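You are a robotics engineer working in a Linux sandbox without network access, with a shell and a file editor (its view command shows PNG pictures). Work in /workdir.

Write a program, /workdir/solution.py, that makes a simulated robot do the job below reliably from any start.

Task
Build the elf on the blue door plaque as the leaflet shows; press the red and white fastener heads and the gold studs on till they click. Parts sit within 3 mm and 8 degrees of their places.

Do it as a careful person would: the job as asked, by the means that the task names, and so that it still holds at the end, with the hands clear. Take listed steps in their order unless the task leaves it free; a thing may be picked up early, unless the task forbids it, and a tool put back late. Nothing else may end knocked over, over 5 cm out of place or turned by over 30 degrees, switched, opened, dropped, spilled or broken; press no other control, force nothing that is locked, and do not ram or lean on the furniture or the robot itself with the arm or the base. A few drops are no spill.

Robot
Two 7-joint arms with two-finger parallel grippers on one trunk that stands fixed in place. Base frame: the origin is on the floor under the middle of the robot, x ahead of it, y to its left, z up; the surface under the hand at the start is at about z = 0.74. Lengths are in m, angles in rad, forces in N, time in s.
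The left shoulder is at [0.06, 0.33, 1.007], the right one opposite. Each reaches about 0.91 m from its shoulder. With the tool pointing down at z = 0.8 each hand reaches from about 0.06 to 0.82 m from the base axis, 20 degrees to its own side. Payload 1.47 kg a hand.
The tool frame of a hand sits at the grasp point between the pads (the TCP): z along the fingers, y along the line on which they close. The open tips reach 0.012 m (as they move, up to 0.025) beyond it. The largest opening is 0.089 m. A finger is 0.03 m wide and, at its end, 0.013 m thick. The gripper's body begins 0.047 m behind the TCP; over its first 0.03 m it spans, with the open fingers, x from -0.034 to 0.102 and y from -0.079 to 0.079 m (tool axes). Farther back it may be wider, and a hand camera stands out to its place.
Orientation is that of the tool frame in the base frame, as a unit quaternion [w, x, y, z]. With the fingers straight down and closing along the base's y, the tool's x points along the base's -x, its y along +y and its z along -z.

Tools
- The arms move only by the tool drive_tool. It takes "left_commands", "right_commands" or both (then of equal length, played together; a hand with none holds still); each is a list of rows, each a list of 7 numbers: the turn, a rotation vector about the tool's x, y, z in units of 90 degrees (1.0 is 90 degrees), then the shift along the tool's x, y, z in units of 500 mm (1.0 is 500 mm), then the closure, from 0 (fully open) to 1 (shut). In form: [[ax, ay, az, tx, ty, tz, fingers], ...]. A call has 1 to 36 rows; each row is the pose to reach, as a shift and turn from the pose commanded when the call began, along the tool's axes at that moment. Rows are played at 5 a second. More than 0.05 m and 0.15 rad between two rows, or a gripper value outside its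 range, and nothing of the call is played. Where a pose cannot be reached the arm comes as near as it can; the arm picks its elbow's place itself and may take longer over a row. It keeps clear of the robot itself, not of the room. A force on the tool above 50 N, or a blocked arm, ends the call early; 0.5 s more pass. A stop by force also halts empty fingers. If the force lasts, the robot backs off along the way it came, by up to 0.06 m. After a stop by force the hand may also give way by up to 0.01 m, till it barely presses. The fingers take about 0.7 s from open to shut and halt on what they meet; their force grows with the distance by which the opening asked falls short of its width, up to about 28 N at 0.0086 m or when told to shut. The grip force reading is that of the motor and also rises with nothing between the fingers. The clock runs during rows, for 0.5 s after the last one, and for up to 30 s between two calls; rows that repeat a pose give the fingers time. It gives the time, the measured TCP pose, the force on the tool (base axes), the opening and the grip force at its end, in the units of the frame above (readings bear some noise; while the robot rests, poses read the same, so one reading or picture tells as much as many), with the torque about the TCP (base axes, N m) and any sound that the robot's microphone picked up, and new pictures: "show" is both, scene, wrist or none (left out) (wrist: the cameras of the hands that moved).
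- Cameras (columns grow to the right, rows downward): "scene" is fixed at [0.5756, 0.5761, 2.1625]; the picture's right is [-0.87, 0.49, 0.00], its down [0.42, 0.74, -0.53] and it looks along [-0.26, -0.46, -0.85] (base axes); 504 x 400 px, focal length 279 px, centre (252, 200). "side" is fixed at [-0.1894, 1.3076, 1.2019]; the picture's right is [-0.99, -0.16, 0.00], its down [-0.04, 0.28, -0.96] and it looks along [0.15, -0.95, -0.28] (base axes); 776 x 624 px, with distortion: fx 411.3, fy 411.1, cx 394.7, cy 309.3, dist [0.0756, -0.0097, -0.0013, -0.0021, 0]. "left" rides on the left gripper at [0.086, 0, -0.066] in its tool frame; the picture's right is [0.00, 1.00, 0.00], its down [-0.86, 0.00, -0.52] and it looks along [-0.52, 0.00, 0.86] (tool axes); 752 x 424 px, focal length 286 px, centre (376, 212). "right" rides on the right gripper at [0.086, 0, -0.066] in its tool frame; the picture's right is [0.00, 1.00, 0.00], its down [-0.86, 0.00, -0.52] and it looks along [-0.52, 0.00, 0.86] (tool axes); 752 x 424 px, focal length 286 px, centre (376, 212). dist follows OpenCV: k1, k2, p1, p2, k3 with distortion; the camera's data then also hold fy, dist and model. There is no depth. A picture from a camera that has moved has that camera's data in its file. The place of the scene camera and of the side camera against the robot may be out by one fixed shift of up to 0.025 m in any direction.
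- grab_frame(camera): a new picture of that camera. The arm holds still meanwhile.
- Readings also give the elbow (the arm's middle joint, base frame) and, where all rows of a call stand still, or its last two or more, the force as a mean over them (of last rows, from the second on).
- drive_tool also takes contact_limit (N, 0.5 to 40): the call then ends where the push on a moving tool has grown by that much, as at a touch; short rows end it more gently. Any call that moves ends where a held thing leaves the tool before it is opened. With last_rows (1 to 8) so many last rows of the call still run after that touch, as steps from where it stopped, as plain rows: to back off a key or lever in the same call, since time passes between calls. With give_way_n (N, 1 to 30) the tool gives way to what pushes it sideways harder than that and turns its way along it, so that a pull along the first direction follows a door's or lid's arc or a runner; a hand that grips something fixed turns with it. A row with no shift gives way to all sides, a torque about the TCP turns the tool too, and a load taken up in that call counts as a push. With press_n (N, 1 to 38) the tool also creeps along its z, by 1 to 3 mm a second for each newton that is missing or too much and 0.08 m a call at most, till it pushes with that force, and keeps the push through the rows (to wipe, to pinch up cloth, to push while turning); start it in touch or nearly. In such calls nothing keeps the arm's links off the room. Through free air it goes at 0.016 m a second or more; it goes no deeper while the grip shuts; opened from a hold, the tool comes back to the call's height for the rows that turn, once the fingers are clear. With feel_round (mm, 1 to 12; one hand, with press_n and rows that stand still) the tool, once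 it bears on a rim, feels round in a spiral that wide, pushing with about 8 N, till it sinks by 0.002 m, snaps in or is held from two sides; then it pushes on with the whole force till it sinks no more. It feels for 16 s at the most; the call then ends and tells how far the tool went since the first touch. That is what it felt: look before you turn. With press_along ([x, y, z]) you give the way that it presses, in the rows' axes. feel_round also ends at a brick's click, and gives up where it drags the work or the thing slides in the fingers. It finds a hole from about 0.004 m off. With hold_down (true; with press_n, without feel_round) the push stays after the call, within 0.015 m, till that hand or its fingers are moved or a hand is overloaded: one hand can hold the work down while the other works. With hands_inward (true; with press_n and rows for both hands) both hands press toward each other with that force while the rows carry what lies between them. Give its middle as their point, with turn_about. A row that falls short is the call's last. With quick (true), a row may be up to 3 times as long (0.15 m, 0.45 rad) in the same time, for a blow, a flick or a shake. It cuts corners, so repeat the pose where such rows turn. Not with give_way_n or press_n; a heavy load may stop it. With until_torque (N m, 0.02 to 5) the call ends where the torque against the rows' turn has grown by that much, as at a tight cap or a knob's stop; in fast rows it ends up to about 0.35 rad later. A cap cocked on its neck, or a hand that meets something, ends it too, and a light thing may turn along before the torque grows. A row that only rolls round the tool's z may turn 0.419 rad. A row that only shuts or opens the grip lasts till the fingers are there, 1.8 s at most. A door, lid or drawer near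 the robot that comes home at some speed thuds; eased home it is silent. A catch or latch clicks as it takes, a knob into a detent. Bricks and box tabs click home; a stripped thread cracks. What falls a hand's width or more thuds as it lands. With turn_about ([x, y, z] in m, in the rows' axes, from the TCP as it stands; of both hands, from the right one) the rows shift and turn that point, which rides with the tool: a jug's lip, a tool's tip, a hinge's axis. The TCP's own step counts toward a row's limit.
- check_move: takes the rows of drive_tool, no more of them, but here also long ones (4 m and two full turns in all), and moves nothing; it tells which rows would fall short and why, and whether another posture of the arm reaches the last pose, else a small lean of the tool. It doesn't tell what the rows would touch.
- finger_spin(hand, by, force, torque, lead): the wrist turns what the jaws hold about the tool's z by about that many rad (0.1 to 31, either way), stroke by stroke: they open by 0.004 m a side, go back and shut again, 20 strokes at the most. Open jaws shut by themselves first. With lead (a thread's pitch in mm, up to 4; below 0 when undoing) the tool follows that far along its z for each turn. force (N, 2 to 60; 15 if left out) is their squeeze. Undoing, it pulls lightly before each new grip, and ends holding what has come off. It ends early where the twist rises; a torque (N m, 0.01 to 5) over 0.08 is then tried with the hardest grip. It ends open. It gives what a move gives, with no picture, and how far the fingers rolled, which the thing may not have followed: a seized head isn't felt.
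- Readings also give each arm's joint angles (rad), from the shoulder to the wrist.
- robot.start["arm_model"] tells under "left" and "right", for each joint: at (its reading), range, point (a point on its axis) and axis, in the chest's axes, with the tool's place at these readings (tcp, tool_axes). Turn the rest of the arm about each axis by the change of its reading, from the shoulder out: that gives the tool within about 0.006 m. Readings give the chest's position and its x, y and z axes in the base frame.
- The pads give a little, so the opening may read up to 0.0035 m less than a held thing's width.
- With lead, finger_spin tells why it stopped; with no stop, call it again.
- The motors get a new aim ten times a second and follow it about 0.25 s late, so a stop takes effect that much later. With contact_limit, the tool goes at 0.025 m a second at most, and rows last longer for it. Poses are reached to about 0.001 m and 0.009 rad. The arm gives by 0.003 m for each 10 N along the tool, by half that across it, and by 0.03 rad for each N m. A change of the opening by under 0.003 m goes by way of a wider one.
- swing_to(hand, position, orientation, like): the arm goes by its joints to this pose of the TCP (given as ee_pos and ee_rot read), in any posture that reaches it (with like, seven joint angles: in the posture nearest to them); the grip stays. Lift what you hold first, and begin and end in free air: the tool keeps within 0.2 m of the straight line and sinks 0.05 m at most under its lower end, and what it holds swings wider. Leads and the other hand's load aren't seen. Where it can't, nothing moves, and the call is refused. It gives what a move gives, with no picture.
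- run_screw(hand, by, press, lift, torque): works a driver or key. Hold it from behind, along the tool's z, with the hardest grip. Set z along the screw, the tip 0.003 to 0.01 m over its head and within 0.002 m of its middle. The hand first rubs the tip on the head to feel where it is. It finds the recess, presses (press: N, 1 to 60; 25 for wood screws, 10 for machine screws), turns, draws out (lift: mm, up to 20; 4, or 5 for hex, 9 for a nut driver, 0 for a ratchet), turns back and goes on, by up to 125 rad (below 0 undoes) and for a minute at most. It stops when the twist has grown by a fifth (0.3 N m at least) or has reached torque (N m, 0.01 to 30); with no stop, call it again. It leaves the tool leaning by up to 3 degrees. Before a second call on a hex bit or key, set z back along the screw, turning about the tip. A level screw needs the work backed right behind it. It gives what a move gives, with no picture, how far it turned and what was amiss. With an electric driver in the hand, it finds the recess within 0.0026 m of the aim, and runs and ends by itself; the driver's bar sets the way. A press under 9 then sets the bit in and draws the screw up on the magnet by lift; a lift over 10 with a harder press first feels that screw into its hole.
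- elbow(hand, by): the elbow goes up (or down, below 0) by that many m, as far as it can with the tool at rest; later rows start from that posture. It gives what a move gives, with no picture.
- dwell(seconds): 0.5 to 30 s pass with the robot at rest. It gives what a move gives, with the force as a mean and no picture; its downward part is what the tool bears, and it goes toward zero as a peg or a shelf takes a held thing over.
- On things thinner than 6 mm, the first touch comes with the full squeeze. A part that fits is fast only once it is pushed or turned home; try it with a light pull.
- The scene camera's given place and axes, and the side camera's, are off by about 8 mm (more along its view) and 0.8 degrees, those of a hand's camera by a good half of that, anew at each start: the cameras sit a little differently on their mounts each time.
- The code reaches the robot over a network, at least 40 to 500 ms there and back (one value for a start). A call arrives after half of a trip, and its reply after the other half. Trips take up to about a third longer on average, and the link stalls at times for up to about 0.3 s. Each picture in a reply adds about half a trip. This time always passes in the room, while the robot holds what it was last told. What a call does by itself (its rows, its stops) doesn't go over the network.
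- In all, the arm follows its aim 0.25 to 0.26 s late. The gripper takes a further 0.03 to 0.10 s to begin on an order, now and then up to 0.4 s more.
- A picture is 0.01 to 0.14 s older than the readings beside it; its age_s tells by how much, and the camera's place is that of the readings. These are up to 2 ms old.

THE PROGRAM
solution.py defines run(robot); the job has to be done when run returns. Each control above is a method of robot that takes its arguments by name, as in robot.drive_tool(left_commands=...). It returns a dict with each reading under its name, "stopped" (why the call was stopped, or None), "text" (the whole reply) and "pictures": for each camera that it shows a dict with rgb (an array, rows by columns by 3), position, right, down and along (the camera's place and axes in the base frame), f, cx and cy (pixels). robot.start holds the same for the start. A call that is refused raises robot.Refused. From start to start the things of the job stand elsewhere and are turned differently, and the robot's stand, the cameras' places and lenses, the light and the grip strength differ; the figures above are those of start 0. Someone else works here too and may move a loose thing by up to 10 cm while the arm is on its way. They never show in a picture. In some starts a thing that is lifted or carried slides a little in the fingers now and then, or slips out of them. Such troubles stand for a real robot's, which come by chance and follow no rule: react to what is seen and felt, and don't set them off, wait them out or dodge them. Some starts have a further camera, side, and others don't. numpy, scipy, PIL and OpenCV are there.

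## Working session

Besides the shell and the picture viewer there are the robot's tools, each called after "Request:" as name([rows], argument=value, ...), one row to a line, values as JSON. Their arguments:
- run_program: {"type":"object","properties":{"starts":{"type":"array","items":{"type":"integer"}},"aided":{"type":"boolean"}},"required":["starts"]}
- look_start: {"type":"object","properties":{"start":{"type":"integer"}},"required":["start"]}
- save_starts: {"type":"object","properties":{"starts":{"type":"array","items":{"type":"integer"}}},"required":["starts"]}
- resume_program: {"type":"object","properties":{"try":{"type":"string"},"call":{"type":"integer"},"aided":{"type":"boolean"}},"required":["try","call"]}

Start 0 reads:
t: 0.0
left_ee_pos: [0.3696, 0.1297, 1.0874]
left_ee_rot: [0.0, 0.0, 1.0, 0.0]
left_force: [-0.6, -1.6, -0.4]
left_moment: [-0.04, 0.01, 0.01]
left_gripper_width: 0.0892
left_gripper_force: 0.0
left_joint angles: [1.066, -0.407, -0.389, 2.059, -0.152, 1.461, -2.419]
left_elbow: [0.0415, 0.4019, 1.2963]
right_ee_pos: [0.4205, -0.193, 1.0337]
right_ee_rot: [0.0, 0.0, 1.0, 0.0]
right_force: [-0.2, -0.4, -0.4]
right_moment: [-0.02, -0.04, 0.0]
right_gripper_width: 0.0888
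right_gripper_force: 0.1
right_joint angles: [1.408, -0.52, -0.845, 2.15, -0.389, 1.37, -2.424]
right_elbow: [0.083, -0.4492, 1.2781]
chest position: [-0.0001, 0.0, 1.007]
chest axes: [[1.0, -0.0002, 0.0], [0.0002, 1.0, 0.0], [0.0, 0.0, 1.0]]
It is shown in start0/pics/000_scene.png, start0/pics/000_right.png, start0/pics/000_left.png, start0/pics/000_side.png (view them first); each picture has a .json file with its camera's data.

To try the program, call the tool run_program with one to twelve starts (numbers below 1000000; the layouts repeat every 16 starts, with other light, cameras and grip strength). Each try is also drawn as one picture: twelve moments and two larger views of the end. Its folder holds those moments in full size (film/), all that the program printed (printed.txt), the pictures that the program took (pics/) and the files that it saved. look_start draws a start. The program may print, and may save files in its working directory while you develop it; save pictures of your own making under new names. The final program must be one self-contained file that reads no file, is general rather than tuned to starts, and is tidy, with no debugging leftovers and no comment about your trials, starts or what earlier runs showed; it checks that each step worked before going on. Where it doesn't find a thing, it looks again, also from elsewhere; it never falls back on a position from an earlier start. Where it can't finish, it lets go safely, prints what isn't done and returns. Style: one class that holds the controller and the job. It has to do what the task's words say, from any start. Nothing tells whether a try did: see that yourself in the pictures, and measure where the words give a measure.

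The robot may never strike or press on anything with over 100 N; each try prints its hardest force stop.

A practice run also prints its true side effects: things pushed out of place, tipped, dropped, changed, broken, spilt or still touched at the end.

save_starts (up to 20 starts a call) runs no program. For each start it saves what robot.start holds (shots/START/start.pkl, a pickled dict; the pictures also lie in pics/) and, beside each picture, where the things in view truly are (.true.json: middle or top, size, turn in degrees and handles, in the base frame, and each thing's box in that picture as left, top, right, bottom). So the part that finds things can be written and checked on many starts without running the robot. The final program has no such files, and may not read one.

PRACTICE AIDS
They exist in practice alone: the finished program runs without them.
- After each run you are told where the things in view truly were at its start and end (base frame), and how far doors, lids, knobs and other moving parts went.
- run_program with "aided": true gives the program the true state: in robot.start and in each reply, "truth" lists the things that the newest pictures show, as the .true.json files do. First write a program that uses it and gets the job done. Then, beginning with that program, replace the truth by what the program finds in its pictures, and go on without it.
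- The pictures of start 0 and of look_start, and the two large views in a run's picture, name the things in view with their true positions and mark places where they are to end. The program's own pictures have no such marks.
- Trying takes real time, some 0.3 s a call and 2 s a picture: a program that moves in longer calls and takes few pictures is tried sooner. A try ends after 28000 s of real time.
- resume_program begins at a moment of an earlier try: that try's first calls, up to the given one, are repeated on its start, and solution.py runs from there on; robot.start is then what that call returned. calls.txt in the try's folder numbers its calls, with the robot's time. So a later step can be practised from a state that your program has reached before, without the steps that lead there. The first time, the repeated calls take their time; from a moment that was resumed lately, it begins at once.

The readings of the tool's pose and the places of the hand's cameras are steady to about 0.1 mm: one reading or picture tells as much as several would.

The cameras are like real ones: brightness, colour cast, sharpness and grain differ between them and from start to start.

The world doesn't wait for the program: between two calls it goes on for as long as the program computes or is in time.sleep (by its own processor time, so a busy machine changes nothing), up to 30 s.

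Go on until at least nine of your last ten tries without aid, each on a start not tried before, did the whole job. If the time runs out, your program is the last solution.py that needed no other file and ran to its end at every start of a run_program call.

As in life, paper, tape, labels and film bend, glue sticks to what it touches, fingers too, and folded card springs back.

```bash
cd /workdir; ls -laR . | head -50; cat start0/pics/*.json; nproc; free -g; python3 -c "import cv2, scipy, numpy, sys; print(cv2.__version__, scipy.__version__, numpy.__version__, sys.version)"
```

```text
.:
total 16
drwxr-xr-x  4 agent agent 4096 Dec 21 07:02 .
drwxr-xr-x 22 root  root  4096 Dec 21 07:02 ..
drwxr-xr-x  2 agent agent 4096 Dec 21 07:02 pics
drwxr-xr-x  3 agent agent 4096 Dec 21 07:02 start0

./pics:
total 8
drwxr-xr-x 2 agent agent 4096 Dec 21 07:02 .
drwxr-xr-x 4 agent agent 4096 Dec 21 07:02 ..

./start0:
total 12
drwxr-xr-x 3 agent agent 4096 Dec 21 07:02 .
drwxr-xr-x 4 agent agent 4096 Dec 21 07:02 ..
drwxr-xr-x 2 agent agent 4096 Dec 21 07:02 pics

./start0/pics:
total 1756
drwxr-xr-x 2 agent agent   4096 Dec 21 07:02 .
drwxr-xr-x 3 agent agent   4096 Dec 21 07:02 ..
-rw-r--r-- 1 agent agent    192 Jan  1  1970 000_left.json
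-rw-r--r-- 1 agent agent 423390 Jan  1  1970 000_left.png
-rw-r--r-- 1 agent agent    194 Jan  1  1970 000_right.json
-rw-r--r-- 1 agent agent 437183 Jan  1  1970 000_right.png
-rw-r--r-- 1 agent agent    196 Jan  1  1970 000_scene.json
-rw-r--r-- 1 agent agent 319818 Jan  1  1970 000_scene.png
-rw-r--r-- 1 agent agent    280 Jan  1  1970 000_side.json
-rw-r--r-- 1 agent agent 583406 Jan  1  1970 000_side.png
{"position": [0.2836, 0.1296, 1.1529], "right": [0.001, 1.0, 0.0], "down": [0.8567, -0.0009, 0.5158], "along": [0.5158, -0.0005, -0.8567], "f": 286.0, "cx": 376.0, "cy": 212.0, "age_s": 0.052}{"position": [0.3333, -0.1932, 1.1008], "right": [0.0007, 1.0, 0.0], "down": [0.8568, -0.0007, 0.5156], "along": [0.5156, -0.0003, -0.8568], "f": 286.0, "cx": 376.0, "cy": 212.0, "age_s": 0.047}{"position": [0.5756, 0.5761, 2.1625], "right": [-0.8709, 0.4915, 0.0], "down": [0.4163, 0.7376, -0.5316], "along": [-0.2613, -0.463, -0.847], "f": 278.8, "cx": 252.0, "cy": 200.0, "age_s": 0.066}{"position": [-0.1894, 1.3076, 1.2019], "right": [-0.9872, -0.1596, 0.0], "down": [-0.0448, 0.2772, -0.9598], "along": [0.1532, -0.9475, -0.2808], "f": 411.3, "cx": 394.7, "cy": 309.3, "fy": 411.1, "dist": [0.0756, -0.0097, -0.0013, -0.0021, 0], "model": "radial", "age_s": 0.069}2
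               total        used        free      shared  buff/cache   available
Mem:               3           0           3           0           0           3
Swap:              0           0           0
4.12.0 1.16.1 2.3.5 3.13.15 (main, Aug  5 2026, 12:25:43) [GCC 15.3.0]
```

View /workdir/start0/pics/000_scene.png

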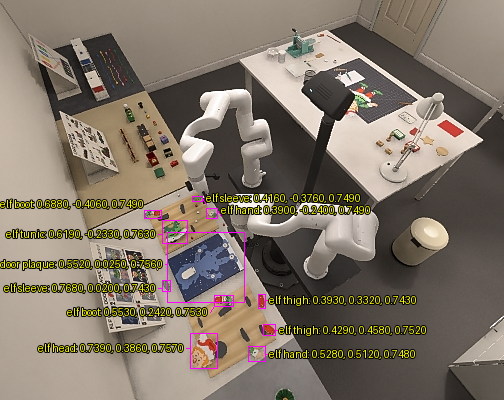

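View /workdir/start0/pics/000_right.png

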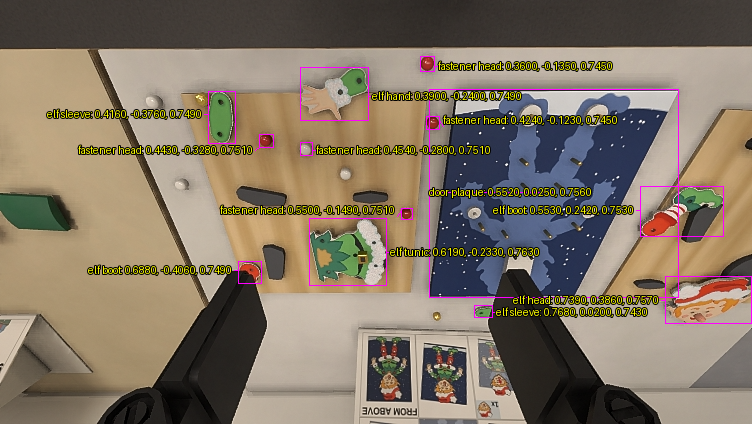

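View /workdir/start0/pics/000_left.png

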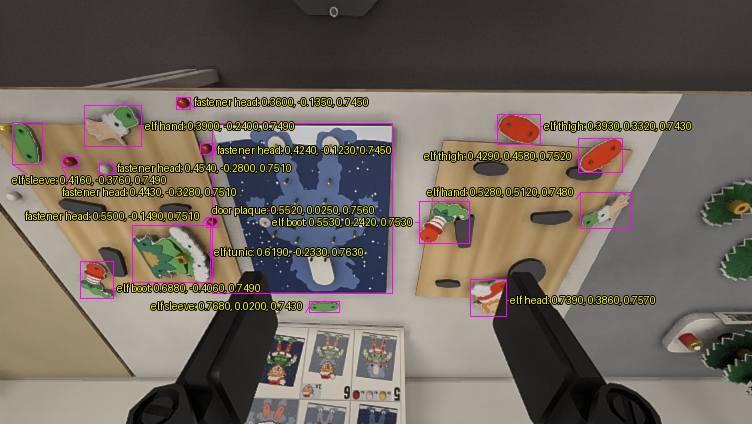

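View /workdir/start0/pics/000_side.png

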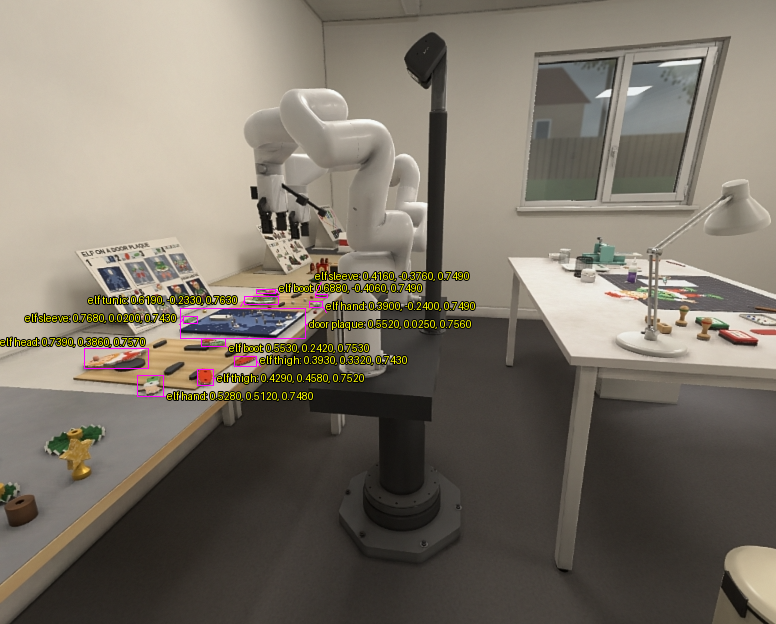

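Request:
save_starts(starts=[0,1,2,3,4,5,6,7,8,9,10,11,12,13,14,15])

```text
shots/0: start.pkl, pics/000_scene.true.json, pics/000_right.true.json, pics/000_left.true.json, pics/000_side.true.json
shots/1: start.pkl, pics/000_scene.true.json, pics/000_right.true.json, pics/000_left.true.json, pics/000_side.true.json
shots/2: start.pkl, pics/000_scene.true.json, pics/000_right.true.json, pics/000_left.true.json, pics/000_side.true.json
shots/3: start.pkl, pics/000_scene.true.json, pics/000_right.true.json, pics/000_left.true.json, pics/000_side.true.json
shots/4: start.pkl, pics/000_scene.true.json, pics/000_right.true.json, pics/000_left.true.json, pics/000_side.true.json
shots/5: start.pkl, pics/000_scene.true.json, pics/000_right.true.json, pics/000_left.true.json, pics/000_side.true.json
shots/6: start.pkl, pics/000_scene.true.json, pics/000_right.true.json, pics/000_left.true.json, pics/000_side.true.json
shots/7: start.pkl, pics/000_scene.true.json, pics/000_right.true.json, pics/000_left.true.json, pics/000_side.true.json
shots/8: start.pkl, pics/000_scene.true.json, pics/000_right.true.json, pics/000_left.true.json, pics/000_side.true.json
shots/9: start.pkl, pics/000_scene.true.json, pics/000_right.true.json, pics/000_left.true.json, pics/000_side.true.json
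shots/10: start.pkl, pics/000_scene.true.json, pics/000_right.true.json, pics/000_left.true.json, pics/000_side.true.json
shots/11: start.pkl, pics/000_scene.true.json, pics/000_right.true.json, pics/000_left.true.json, pics/000_side.true.json
shots/12: start.pkl, pics/000_scene.true.json, pics/000_right.true.json, pics/000_left.true.json, pics/000_side.true.json
shots/13: start.pkl, pics/000_scene.true.json, pics/000_right.true.json, pics/000_left.true.json, pics/000_side.true.json
shots/14: start.pkl, pics/000_scene.true.json, pics/000_right.true.json, pics/000_left.true.json, pics/000_side.true.json
shots/15: start.pkl, pics/000_scene.true.json, pics/000_right.true.json, pics/000_left.true.json, pics/000_side.true.json
```

```bash
cd /workdir; ls shots/0 shots/0/pics; cat shots/0/pics/000_right.true.json; echo; cat shots/0/pics/000_left.true.json; echo;  cat shots/0/pics/000_scene.true.json; python3 -c "
import pickle
d=pickle.load(open('shots/0/start.pkl','rb'))
for k,v in d.items():
    if k!='pictures': print(k, v)
for k,v in d['pictures'].items():
    print(k,{a:(b if a!='rgb' else b.shape) for a,b in v.items()})
"
```

```text
shots/0:
pics
start.pkl

shots/0/pics:
000_left.json
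000_left.png
000_left.true.json
000_right.json
000_right.png
000_right.true.json
000_scene.json
000_scene.png
000_scene.true.json
000_side.json
000_side.png
000_side.true.json
{"time_s": 0.0, "things": [{"name": "door plaque", "centre": [0.552, 0.025, 0.756], "size": [0.25, 0.33, 0.033], "yaw": -90.0, "tilt": 0, "foot_top_z": [0.74, 0.773], "box": [429, 89, 678, 297]}, {"name": "elf hand", "centre": [0.39, -0.24, 0.749], "size": [0.056, 0.076, 0.006], "yaw": -3.0, "tilt": 0, "foot_top_z": [0.746, 0.751], "box": [300, 67, 368, 120]}, {"name": "elf boot", "centre": [0.688, -0.406, 0.749], "size": [0.06, 0.09, 0.006], "yaw": 49.0, "tilt": 0, "foot_top_z": [0.746, 0.751], "box": [238, 261, 261, 283]}, {"name": "elf hand", "centre": [0.528, 0.512, 0.748], "size": [0.057, 0.077, 0.006], "yaw": -119.0, "tilt": 9, "foot_top_z": [0.739, 0.757]}, {"name": "elf boot", "centre": [0.553, 0.242, 0.753], "size": [0.06, 0.09, 0.006], "yaw": -108.0, "tilt": 10, "foot_top_z": [0.743, 0.762], "box": [640, 186, 723, 236]}, {"name": "elf sleeve", "centre": [0.416, -0.376, 0.749], "size": [0.061, 0.029, 0.006], "yaw": 162.0, "tilt": 0, "foot_top_z": [0.746, 0.751], "box": [208, 91, 235, 143]}, {"name": "elf sleeve", "centre": [0.768, 0.02, 0.743], "size": [0.061, 0.029, 0.006], "yaw": -87.0, "tilt": 0, "foot_top_z": [0.74, 0.745], "box": [474, 305, 492, 317]}, {"name": "elf thigh", "centre": [0.393, 0.332, 0.743], "size": [0.064, 0.035, 0.006], "yaw": 69.0, "tilt": 0, "foot_top_z": [0.74, 0.745]}, {"name": "elf thigh", "centre": [0.429, 0.458, 0.752], "size": [0.064, 0.035, 0.006], "yaw": -58.0, "tilt": 19, "foot_top_z": [0.738, 0.765]}, {"name": "elf tunic", "centre": [0.619, -0.233, 0.763], "size": [0.128, 0.111, 0.016], "yaw": -177.0, "tilt": 0, "foot_top_z": [0.755, 0.771], "box": [309, 218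, 386, 285]}, {"name": "elf head", "centre": [0.739, 0.386, 0.757], "size": [0.129, 0.134, 0.018], "yaw": 100.0, "tilt": 8, "foot_top_z": [0.736, 0.779], "box": [665, 276, 751, 323]}, {"name": "fastener head", "centre": [0.443, -0.328, 0.751], "size": [0.014, 0.014, 0.011], "yaw": 47.0, "tilt": 0, "foot_top_z": [0.746, 0.757], "box": [259, 134, 273, 147]}, {"name": "fastener head", "centre": [0.36, -0.135, 0.745], "size": [0.014, 0.014, 0.011], "yaw": -31.0, "tilt": 0, "foot_top_z": [0.74, 0.751], "box": [420, 56, 434, 71]}, {"name": "fastener head", "centre": [0.55, -0.149, 0.751], "size": [0.014, 0.014, 0.011], "yaw": -105.0, "tilt": 0, "foot_top_z": [0.746, 0.757], "box": [401, 208, 412, 219]}, {"name": "fastener head", "centre": [0.424, -0.123, 0.745], "size": [0.014, 0.014, 0.011], "yaw": 28.0, "tilt": 0, "foot_top_z": [0.74, 0.751], "box": [426, 116, 439, 129]}, {"name": "fastener head", "centre": [0.454, -0.28, 0.751], "size": [0.014, 0.014, 0.011], "yaw": 144.0, "tilt": 0, "foot_top_z": [0.746, 0.757], "box": [300, 142, 312, 155]}]}
{"time_s": 0.0, "things": [{"name": "door plaque", "centre": [0.552, 0.025, 0.756], "size": [0.25, 0.33, 0.033], "yaw": -90.0, "tilt": 0, "foot_top_z": [0.74, 0.773], "box": [212, 123, 392, 293]}, {"name": "elf hand", "centre": [0.39, -0.24, 0.749], "size": [0.056, 0.076, 0.006], "yaw": -3.0, "tilt": 0, "foot_top_z": [0.746, 0.751], "box": [84, 105, 141, 146]}, {"name": "elf boot", "centre": [0.688, -0.406, 0.749], "size": [0.06, 0.09, 0.006], "yaw": 49.0, "tilt": 0, "foot_top_z": [0.746, 0.751], "box": [80, 261, 113, 298]}, {"name": "elf hand", "centre": [0.528, 0.512, 0.748], "size": [0.057, 0.077, 0.006], "yaw": -119.0, "tilt": 9, "foot_top_z": [0.739, 0.757], "box": [580, 192, 630, 228]}, {"name": "elf boot", "centre": [0.553, 0.242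, 0.753], "size": [0.06, 0.09, 0.006], "yaw": -108.0, "tilt": 10, "foot_top_z": [0.743, 0.762], "box": [419, 201, 469, 243]}, {"name": "elf sleeve", "centre": [0.416, -0.376, 0.749], "size": [0.061, 0.029, 0.006], "yaw": 162.0, "tilt": 0, "foot_top_z": [0.746, 0.751], "box": [12, 122, 42, 164]}, {"name": "elf sleeve", "centre": [0.768, 0.02, 0.743], "size": [0.061, 0.029, 0.006], "yaw": -87.0, "tilt": 0, "foot_top_z": [0.74, 0.745], "box": [309, 301, 339, 312]}, {"name": "elf thigh", "centre": [0.393, 0.332, 0.743], "size": [0.064, 0.035, 0.006], "yaw": 69.0, "tilt": 0, "foot_top_z": [0.74, 0.745], "box": [497, 114, 540, 144]}, {"name": "elf thigh", "centre": [0.429, 0.458, 0.752], "size": [0.064, 0.035, 0.006], "yaw": -58.0, "tilt": 19, "foot_top_z": [0.738, 0.765], "box": [578, 138, 622, 172]}, {"name": "elf tunic", "centre": [0.619, -0.233, 0.763], "size": [0.128, 0.111, 0.016], "yaw": -177.0, "tilt": 0, "foot_top_z": [0.755, 0.771], "box": [132, 225, 210, 282]}, {"name": "elf head", "centre": [0.739, 0.386, 0.757], "size": [0.129, 0.134, 0.018], "yaw": 100.0, "tilt": 8, "foot_top_z": [0.736, 0.779], "box": [470, 279, 506, 316]}, {"name": "fastener head", "centre": [0.443, -0.328, 0.751], "size": [0.014, 0.014, 0.011], "yaw": 47.0, "tilt": 0, "foot_top_z": [0.746, 0.757], "box": [62, 156, 78, 167]}, {"name": "fastener head", "centre": [0.36, -0.135, 0.745], "size": [0.014, 0.014, 0.011], "yaw": -31.0, "tilt": 0, "foot_top_z": [0.74, 0.751], "box": [176, 97, 190, 109]}, {"name": "fastener head", "centre": [0.55, -0.149, 0.751], "size": [0.014, 0.014, 0.011], "yaw": -105.0, "tilt": 0, "foot_top_z": [0.746, 0.757], "box": [206, 217, 217, 227]}, {"name": "fastener head", "centre": [0.424, -0.123, 0.745], "size": [0.014, 0.014, 0.011], "yaw": 28.0, "tilt": 0, "foot_top_z":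 [0.74, 0.751], "box": [200, 143, 213, 154]}, {"name": "fastener head", "centre": [0.454, -0.28, 0.751], "size": [0.014, 0.014, 0.011], "yaw": 144.0, "tilt": 0, "foot_top_z": [0.746, 0.757], "box": [99, 163, 113, 174]}]}
{"time_s": 0.0, "things": [{"name": "door plaque", "centre": [0.552, 0.025, 0.756], "size": [0.25, 0.33, 0.033], "yaw": -90.0, "tilt": 0, "foot_top_z": [0.74, 0.773], "box": [167, 232, 244, 302]}, {"name": "elf hand", "centre": [0.39, -0.24, 0.749], "size": [0.056, 0.076, 0.006], "yaw": -3.0, "tilt": 0, "foot_top_z": [0.746, 0.751], "box": [206, 208, 217, 218]}, {"name": "elf boot", "centre": [0.688, -0.406, 0.749], "size": [0.06, 0.09, 0.006], "yaw": 49.0, "tilt": 0, "foot_top_z": [0.746, 0.751], "box": [144, 210, 161, 218]}, {"name": "elf hand", "centre": [0.528, 0.512, 0.748], "size": [0.057, 0.077, 0.006], "yaw": -119.0, "tilt": 9, "foot_top_z": [0.739, 0.757], "box": [248, 346, 265, 361]}, {"name": "elf boot", "centre": [0.553, 0.242, 0.753], "size": [0.06, 0.09, 0.006], "yaw": -108.0, "tilt": 10, "foot_top_z": [0.743, 0.762], "box": [214, 295, 233, 306]}, {"name": "elf sleeve", "centre": [0.416, -0.376, 0.749], "size": [0.061, 0.029, 0.006], "yaw": 162.0, "tilt": 0, "foot_top_z": [0.746, 0.751], "box": [192, 196, 202, 201]}, {"name": "elf sleeve", "centre": [0.768, 0.02, 0.743], "size": [0.061, 0.029, 0.006], "yaw": -87.0, "tilt": 0, "foot_top_z": [0.74, 0.745], "box": [162, 280, 170, 291]}, {"name": "elf thigh", "centre": [0.393, 0.332, 0.743], "size": [0.064, 0.035, 0.006], "yaw": 69.0, "tilt": 0, "foot_top_z": [0.74, 0.745], "box": [258, 294, 265, 308]}, {"name": "elf thigh", "centre": [0.429, 0.458, 0.752], "size": [0.064, 0.035, 0.006], "yaw": -58.0, "tilt": 19, "foot_top_z": [0.738, 0.765], "box": [263, 324, 275, 335]}, {"name": "elf tunic",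 "centre": [0.619, -0.233, 0.763], "size": [0.128, 0.111, 0.016], "yaw": -177.0, "tilt": 0, "foot_top_z": [0.755, 0.771], "box": [162, 220, 187, 243]}, {"name": "elf head", "centre": [0.739, 0.386, 0.757], "size": [0.129, 0.134, 0.018], "yaw": 100.0, "tilt": 8, "foot_top_z": [0.736, 0.779], "box": [190, 333, 217, 368]}, {"name": "fastener head", "centre": [0.443, -0.328, 0.751], "size": [0.014, 0.014, 0.011], "yaw": 47.0, "tilt": 0, "foot_top_z": [0.746, 0.757]}, {"name": "fastener head", "centre": [0.36, -0.135, 0.745], "size": [0.014, 0.014, 0.011], "yaw": -31.0, "tilt": 0, "foot_top_z": [0.74, 0.751]}, {"name": "fastener head", "centre": [0.55, -0.149, 0.751], "size": [0.014, 0.014, 0.011], "yaw": -105.0, "tilt": 0, "foot_top_z": [0.746, 0.757]}, {"name": "fastener head", "centre": [0.424, -0.123, 0.745], "size": [0.014, 0.014, 0.011], "yaw": 28.0, "tilt": 0, "foot_top_z": [0.74, 0.751]}, {"name": "fastener head", "centre": [0.454, -0.28, 0.751], "size": [0.014, 0.014, 0.011], "yaw": 144.0, "tilt": 0, "foot_top_z": [0.746, 0.757]}]}stopped None
text t: 0.0
left_ee_pos: [0.3696, 0.1297, 1.0874]
left_ee_rot: [0.0, 0.0, 1.0, 0.0]
left_force: [-0.6, -1.6, -0.4]
left_moment: [-0.04, 0.01, 0.01]
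left_gripper_width: 0.0892
left_gripper_force: 0.0
left_joint angles: [1.066, -0.407, -0.389, 2.059, -0.152, 1.461, -2.419]
left_elbow: [0.0415, 0.4019, 1.2963]
right_ee_pos: [0.4205, -0.193, 1.0337]
right_ee_rot: [0.0, 0.0, 1.0, 0.0]
right_force: [-0.2, -0.4, -0.4]
right_moment: [-0.02, -0.04, 0.0]
right_gripper_width: 0.0888
right_gripper_force: 0.1
right_joint angles: [1.408, -0.52, -0.845, 2.15, -0.389, 1.37, -2.424]
right_elbow: [0.083, -0.4492, 1.2781]
chest position: [-0.0001, 0.0, 1.007]
chest axes: [[1.0, -0.0002, 0.0], [0.0002, 1.0, 0.0], [0.0, 0.0, 1.0]]
t 0.0
left_ee_pos [0.3696, 0.1297, 1.0874]
left_ee_rot [0.0, 0.0, 1.0, 0.0]
left_force [-0.6, -1.6, -0.4]
left_moment [-0.04, 0.01, 0.01]
left_gripper_width 0.0892
left_gripper_force 0.0
left_joint angles [1.066, -0.407, -0.389, 2.059, -0.152, 1.461, -2.419]
left_elbow [0.0415, 0.4019, 1.2963]
right_ee_pos [0.4205, -0.193, 1.0337]
right_ee_rot [0.0, 0.0, 1.0, 0.0]
right_force [-0.2, -0.4, -0.4]
right_moment [-0.02, -0.04, 0.0]
right_gripper_width 0.0888
right_gripper_force 0.1
right_joint angles [1.408, -0.52, -0.845, 2.15, -0.389, 1.37, -2.424]
right_elbow [0.083, -0.4492, 1.2781]
chest position [-0.0001, 0.0, 1.007]
chest axes [[1.0, -0.0002, 0.0], [0.0002, 1.0, 0.0], [0.0, 0.0, 1.0]]
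arm_model {'left': {'at': [1.0657, -0.40614, -0.38903, 2.06001, -0.15132, 1.46171, -2.41955], 'range': [[-3.05433, 3.05433], [-2.02458, 2.05949], [-3.05433, 3.05433], [-0.05236, 3.15905], [-3.05433, 3.05433], [-1.65806, 3.10669], [-3.05433, 3.05433]], 'point': [[0.06, 0.33, 0.0], [0.06, 0.33, 0.0], [0.004, 0.4313, 0.2692], [0.043, 0.4019, 0.2884], [0.3124, 0.1801, 0.3272], [0.3124, 0.1801, 0.3272], [0.3695, 0.1298, 0.2302]], 'axis': [[0.0, 0.0, -1.0], [0.8752, 0.4838, 0.0], [0.1912, -0.3458, -0.9186], [0.6412, 0.7526, -0.1498], [-0.7458, 0.6571, 0.109], [0.6611, 0.7503, 0.0001], [0.0, -0.0001, 1.0]], 'slides': [False, False, False, False, False, False, False], 'tcp': [0.3695, 0.1298, 0.0804], 'tool_axes': [[-1.0, 0.0002, 0.0], [0.0002, 1.0, 0.0001], [0.0, 0.0001, -1.0]]}, 'right': {'at': [1.409, -0.52063, -0.84509, 2.15094, -0.38956, 1.36991, -2.42496], 'range': [[-3.05433, 3.05433], [-2.02458, 2.05949], [-3.05433, 3.05433], [-0.05236, 3.15905], [-3.05433, 3.05433], [-1.65806, 3.10669], [-3.05433, 3.05433]], 'point': [[0.06, -0.33, 0.0], [0.06, -0.33, 0.0], [0.0365, -0.4738, 0.2542], [0.0801, -0.4503, 0.2715], [0.3634, -0.2427, 0.2735], [0.3634, -0.2427, 0.2735], [0.4207, -0.1928, 0.1765]], 'axis': [[0.0, 0.0, 1.0], [-0.9869, 0.1611, 0.0], [-0.0802, -0.4909, 0.8675], [-0.5504, 0.7474, 0.3721], [0.739, 0.6435, -0.1994], [-0.6567, 0.7541, -0.0001], [0.0002, 0.0, -1.0]], 'slides': [False, False, False, False, False, False, False], 'tcp': [0.4207, -0.1928, 0.0267], 'tool_axes': [[-1.0, 0.0001, -0.0002], [0.0001, 1.0, 0.0], [0.0002, 0.0, -1.0]]}}
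scene {'position': array([0.5756, 0.5761, 2.1625]), 'right': array([-0.8709,  0.4915,  0.    ]), 'down': array([ 0.4163,  0.7376, -0.5316]), 'along': array([-0.2613, -0.463 , -0.847 ]), 'f': 278.8, 'cx': 252.0, 'cy': 200.0, 'age_s': 0.066, 'rgb': (400, 504, 3)}
right {'position': array([ 0.3333, -0.1932,  1.1008]), 'right': array([7.e-04, 1.e+00, 0.e+00]), 'down': array([ 8.568e-01, -7.000e-04,  5.156e-01]), 'along': array([ 5.156e-01, -3.000e-04, -8.568e-01]), 'f': 286.0, 'cx': 376.0, 'cy': 212.0, 'age_s': 0.047, 'rgb': (424, 752, 3)}
left {'position': array([0.2836, 0.1296, 1.1529]), 'right': array([0.001, 1.   , 0.   ]), 'down': array([ 0.8567, -0.0009,  0.5158]), 'along': array([ 5.158e-01, -5.000e-04, -8.567e-01]), 'f': 286.0, 'cx': 376.0, 'cy': 212.0, 'age_s': 0.052, 'rgb': (424, 752, 3)}
side {'position': array([-0.1894,  1.3076,  1.2019]), 'right': array([-0.9872, -0.1596,  0.    ]), 'down': array([-0.0448,  0.2772, -0.9598]), 'along': array([ 0.1532, -0.9475, -0.2808]), 'f': 411.3, 'cx': 394.7, 'cy': 309.3, 'fy': 411.1, 'dist': array([ 0.0756, -0.0097, -0.0013, -0.0021,  0.    ]), 'model': 'radial', 'age_s': 0.069, 'rgb': (624, 776, 3)}
```

```bash
cd /workdir; mkdir -p v; cat > mont.py <<'E'
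import cv2,sys,numpy as np
def mont(files,cols,out,scale=1.0,rot=False):
    ims=[cv2.imread(f) for f in files]
    ims=[cv2.rotate(i,cv2.ROTATE_180) if rot else i for i in ims]
    ims=[cv2.resize(i,None,fx=scale,fy=scale,interpolation=cv2.INTER_CUBIC if scale>1 else cv2.INTER_AREA) for i in ims]
    h=max(i.shape[0] for i in ims);w=max(i.shape[1] for i in ims)
    rows=(len(ims)+cols-1)//cols
    M=np.zeros((rows*h,cols*w,3),np.uint8)
    for k,i in enumerate(ims):
        M[k//cols*h:k//cols*h+i.shape[0],k%cols*w:k%cols*w+i.shape[1]]=i
    cv2.imwrite(out,M)
if __name__=='__main__':
    mont(sys.argv[4:],int(sys.argv[1]),sys.argv[3],float(sys.argv[2]))
E
python3 mont.py 2 1 v/a.png shots/{0,1,2,3}/pics/000_{right,left}.png; python3 mont.py 2 1 v/b.png shots/{4,5,6,7}/pics/000_{right,left}.png
python3 - <<'E'
import json,glob
for s in range(16):
    seen={}
    for f in glob.glob(f'/workdir/shots/{s}/pics/*.true.json'):
        for t in json.load(open(f))['things']:
            seen[(t['name'],tuple(t['centre']))]=t
    print('START',s, len(seen))
    if s<3:
      for k in sorted(seen): t=seen[k]; print('  ',t['name'],t['centre'],t['size'],t['yaw'],t['tilt'],t['foot_top_z'], [x for x in t if x not in('name','centre','size','yaw','tilt','foot_top_z','box')])
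E
```

```text
START 0 16
   door plaque [0.552, 0.025, 0.756] [0.25, 0.33, 0.033] -90.0 0 [0.74, 0.773] []
   elf boot [0.553, 0.242, 0.753] [0.06, 0.09, 0.006] -108.0 10 [0.743, 0.762] []
   elf boot [0.688, -0.406, 0.749] [0.06, 0.09, 0.006] 49.0 0 [0.746, 0.751] []
   elf hand [0.39, -0.24, 0.749] [0.056, 0.076, 0.006] -3.0 0 [0.746, 0.751] []
   elf hand [0.528, 0.512, 0.748] [0.057, 0.077, 0.006] -119.0 9 [0.739, 0.757] []
   elf head [0.739, 0.386, 0.757] [0.129, 0.134, 0.018] 100.0 8 [0.736, 0.779] []
   elf sleeve [0.416, -0.376, 0.749] [0.061, 0.029, 0.006] 162.0 0 [0.746, 0.751] []
   elf sleeve [0.768, 0.02, 0.743] [0.061, 0.029, 0.006] -87.0 0 [0.74, 0.745] []
   elf thigh [0.393, 0.332, 0.743] [0.064, 0.035, 0.006] 69.0 0 [0.74, 0.745] []
   elf thigh [0.429, 0.458, 0.752] [0.064, 0.035, 0.006] -58.0 19 [0.738, 0.765] []
   elf tunic [0.619, -0.233, 0.763] [0.128, 0.111, 0.016] -177.0 0 [0.755, 0.771] []
   fastener head [0.36, -0.135, 0.745] [0.014, 0.014, 0.011] -31.0 0 [0.74, 0.751] []
   fastener head [0.424, -0.123, 0.745] [0.014, 0.014, 0.011] 28.0 0 [0.74, 0.751] []
   fastener head [0.443, -0.328, 0.751] [0.014, 0.014, 0.011] 47.0 0 [0.746, 0.757] []
   fastener head [0.454, -0.28, 0.751] [0.014, 0.014, 0.011] 144.0 0 [0.746, 0.757] []
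   fastener head [0.55, -0.149, 0.751] [0.014, 0.014, 0.011] -105.0 0 [0.746, 0.757] []
START 1 16
   door plaque [0.602, 0.075, 0.756] [0.25, 0.33, 0.033] -90.0 0 [0.74, 0.773] []
   elf boot [0.612, 0.277, 0.749] [0.06, 0.09, 0.006] -66.0 0 [0.746, 0.751] []
   elf boot [0.72, -0.32, 0.757] [0.06, 0.09, 0.006] 80.0 10 [0.744, 0.769] []
   elf hand [0.561, 0.454, 0.758] [0.057, 0.077, 0.006] -143.0 0 [0.755, 0.76] []
   elf hand [0.61, -0.401, 0.743] [0.056, 0.076, 0.006] -98.0 0 [0.74, 0.746] []
   elf head [0.724, 0.434, 0.762] [0.129, 0.134, 0.018] 127.0 7 [0.744, 0.78] []
   elf sleeve [0.456, 0.359, 0.749] [0.061, 0.029, 0.006] 55.0 0 [0.746, 0.751] []
   elf sleeve [0.474, -0.239, 0.749] [0.061, 0.029, 0.006] -131.0 0 [0.746, 0.751] []
   elf thigh [0.456, 0.259, 0.748] [0.064, 0.035, 0.006] 47.0 10 [0.739, 0.756] []
   elf thigh [0.476, 0.562, 0.743] [0.064, 0.035, 0.006] 112.0 0 [0.74, 0.745] []
   elf tunic [0.643, -0.146, 0.761] [0.128, 0.111, 0.016] 174.0 6 [0.746, 0.777] []
   fastener head [0.409, -0.137, 0.745] [0.014, 0.014, 0.011] 61.0 0 [0.74, 0.751] []
   fastener head [0.534, -0.34, 0.751] [0.014, 0.014, 0.011] -139.0 0 [0.746, 0.757] []
   fastener head [0.548, -0.22, 0.751] [0.014, 0.014, 0.011] -133.0 0 [0.746, 0.757] []
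   fastener head [0.75, -0.073, 0.745] [0.014, 0.014, 0.011] 177.0 0 [0.74, 0.751] []
   fastener head [0.811, -0.222, 0.745] [0.014, 0.014, 0.011] 136.0 0 [0.74, 0.751] []
START 2 16
   door plaque [0.656, 0.02, 0.756] [0.25, 0.33, 0.033] -91.0 0 [0.74, 0.773] []
   elf boot [0.541, 0.205, 0.754] [0.06, 0.09, 0.006] 77.0 7 [0.745, 0.763] []
   elf boot [0.793, -0.226, 0.749] [0.06, 0.09, 0.006] 120.0 0 [0.746, 0.751] []
   elf hand [0.59, 0.388, 0.758] [0.057, 0.077, 0.006] -146.0 0 [0.755, 0.76] []
   elf hand [0.655, -0.436, 0.747] [0.056, 0.076, 0.006] 110.0 6 [0.74, 0.754] []
   elf head [0.709, 0.395, 0.764] [0.129, 0.134, 0.018] -78.0 0 [0.755, 0.773] []
   elf sleeve [0.477, -0.354, 0.747] [0.061, 0.029, 0.006] -17.0 8 [0.74, 0.754] []
   elf sleeve [0.852, 0.319, 0.743] [0.061, 0.029, 0.006] -107.0 0 [0.74, 0.745] []
   elf thigh [0.45, 0.412, 0.744] [0.064, 0.035, 0.006] 34.0 16 [0.731, 0.757] []
   elf thigh [0.56, 0.494, 0.743] [0.064, 0.035, 0.006] 162.0 0 [0.74, 0.745] []
   elf tunic [0.647, -0.186, 0.763] [0.128, 0.111, 0.016] 6.0 0 [0.755, 0.771] []
   fastener head [0.49, -0.398, 0.751] [0.014, 0.014, 0.011] 9.0 0 [0.746, 0.757] []
   fastener head [0.5, -0.145, 0.751] [0.014, 0.014, 0.011] -61.0 0 [0.746, 0.757] []
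   fastener head [0.532, -0.438, 0.745] [0.014, 0.014, 0.011] 54.0 180 [0.74, 0.751] []
   fastener head [0.785, -0.22, 0.751] [0.014, 0.014, 0.011] -162.0 0 [0.746, 0.757] []
   fastener head [0.91, -0.317, 0.745] [0.014, 0.014, 0.011] -163.0 0 [0.74, 0.751] []
START 3 16
START 4 16
START 5 16
START 6 16
START 7 16
START 8 16
START 9 16
START 10 16
START 11 16
START 12 16
START 13 16
START 14 16
START 15 16
```

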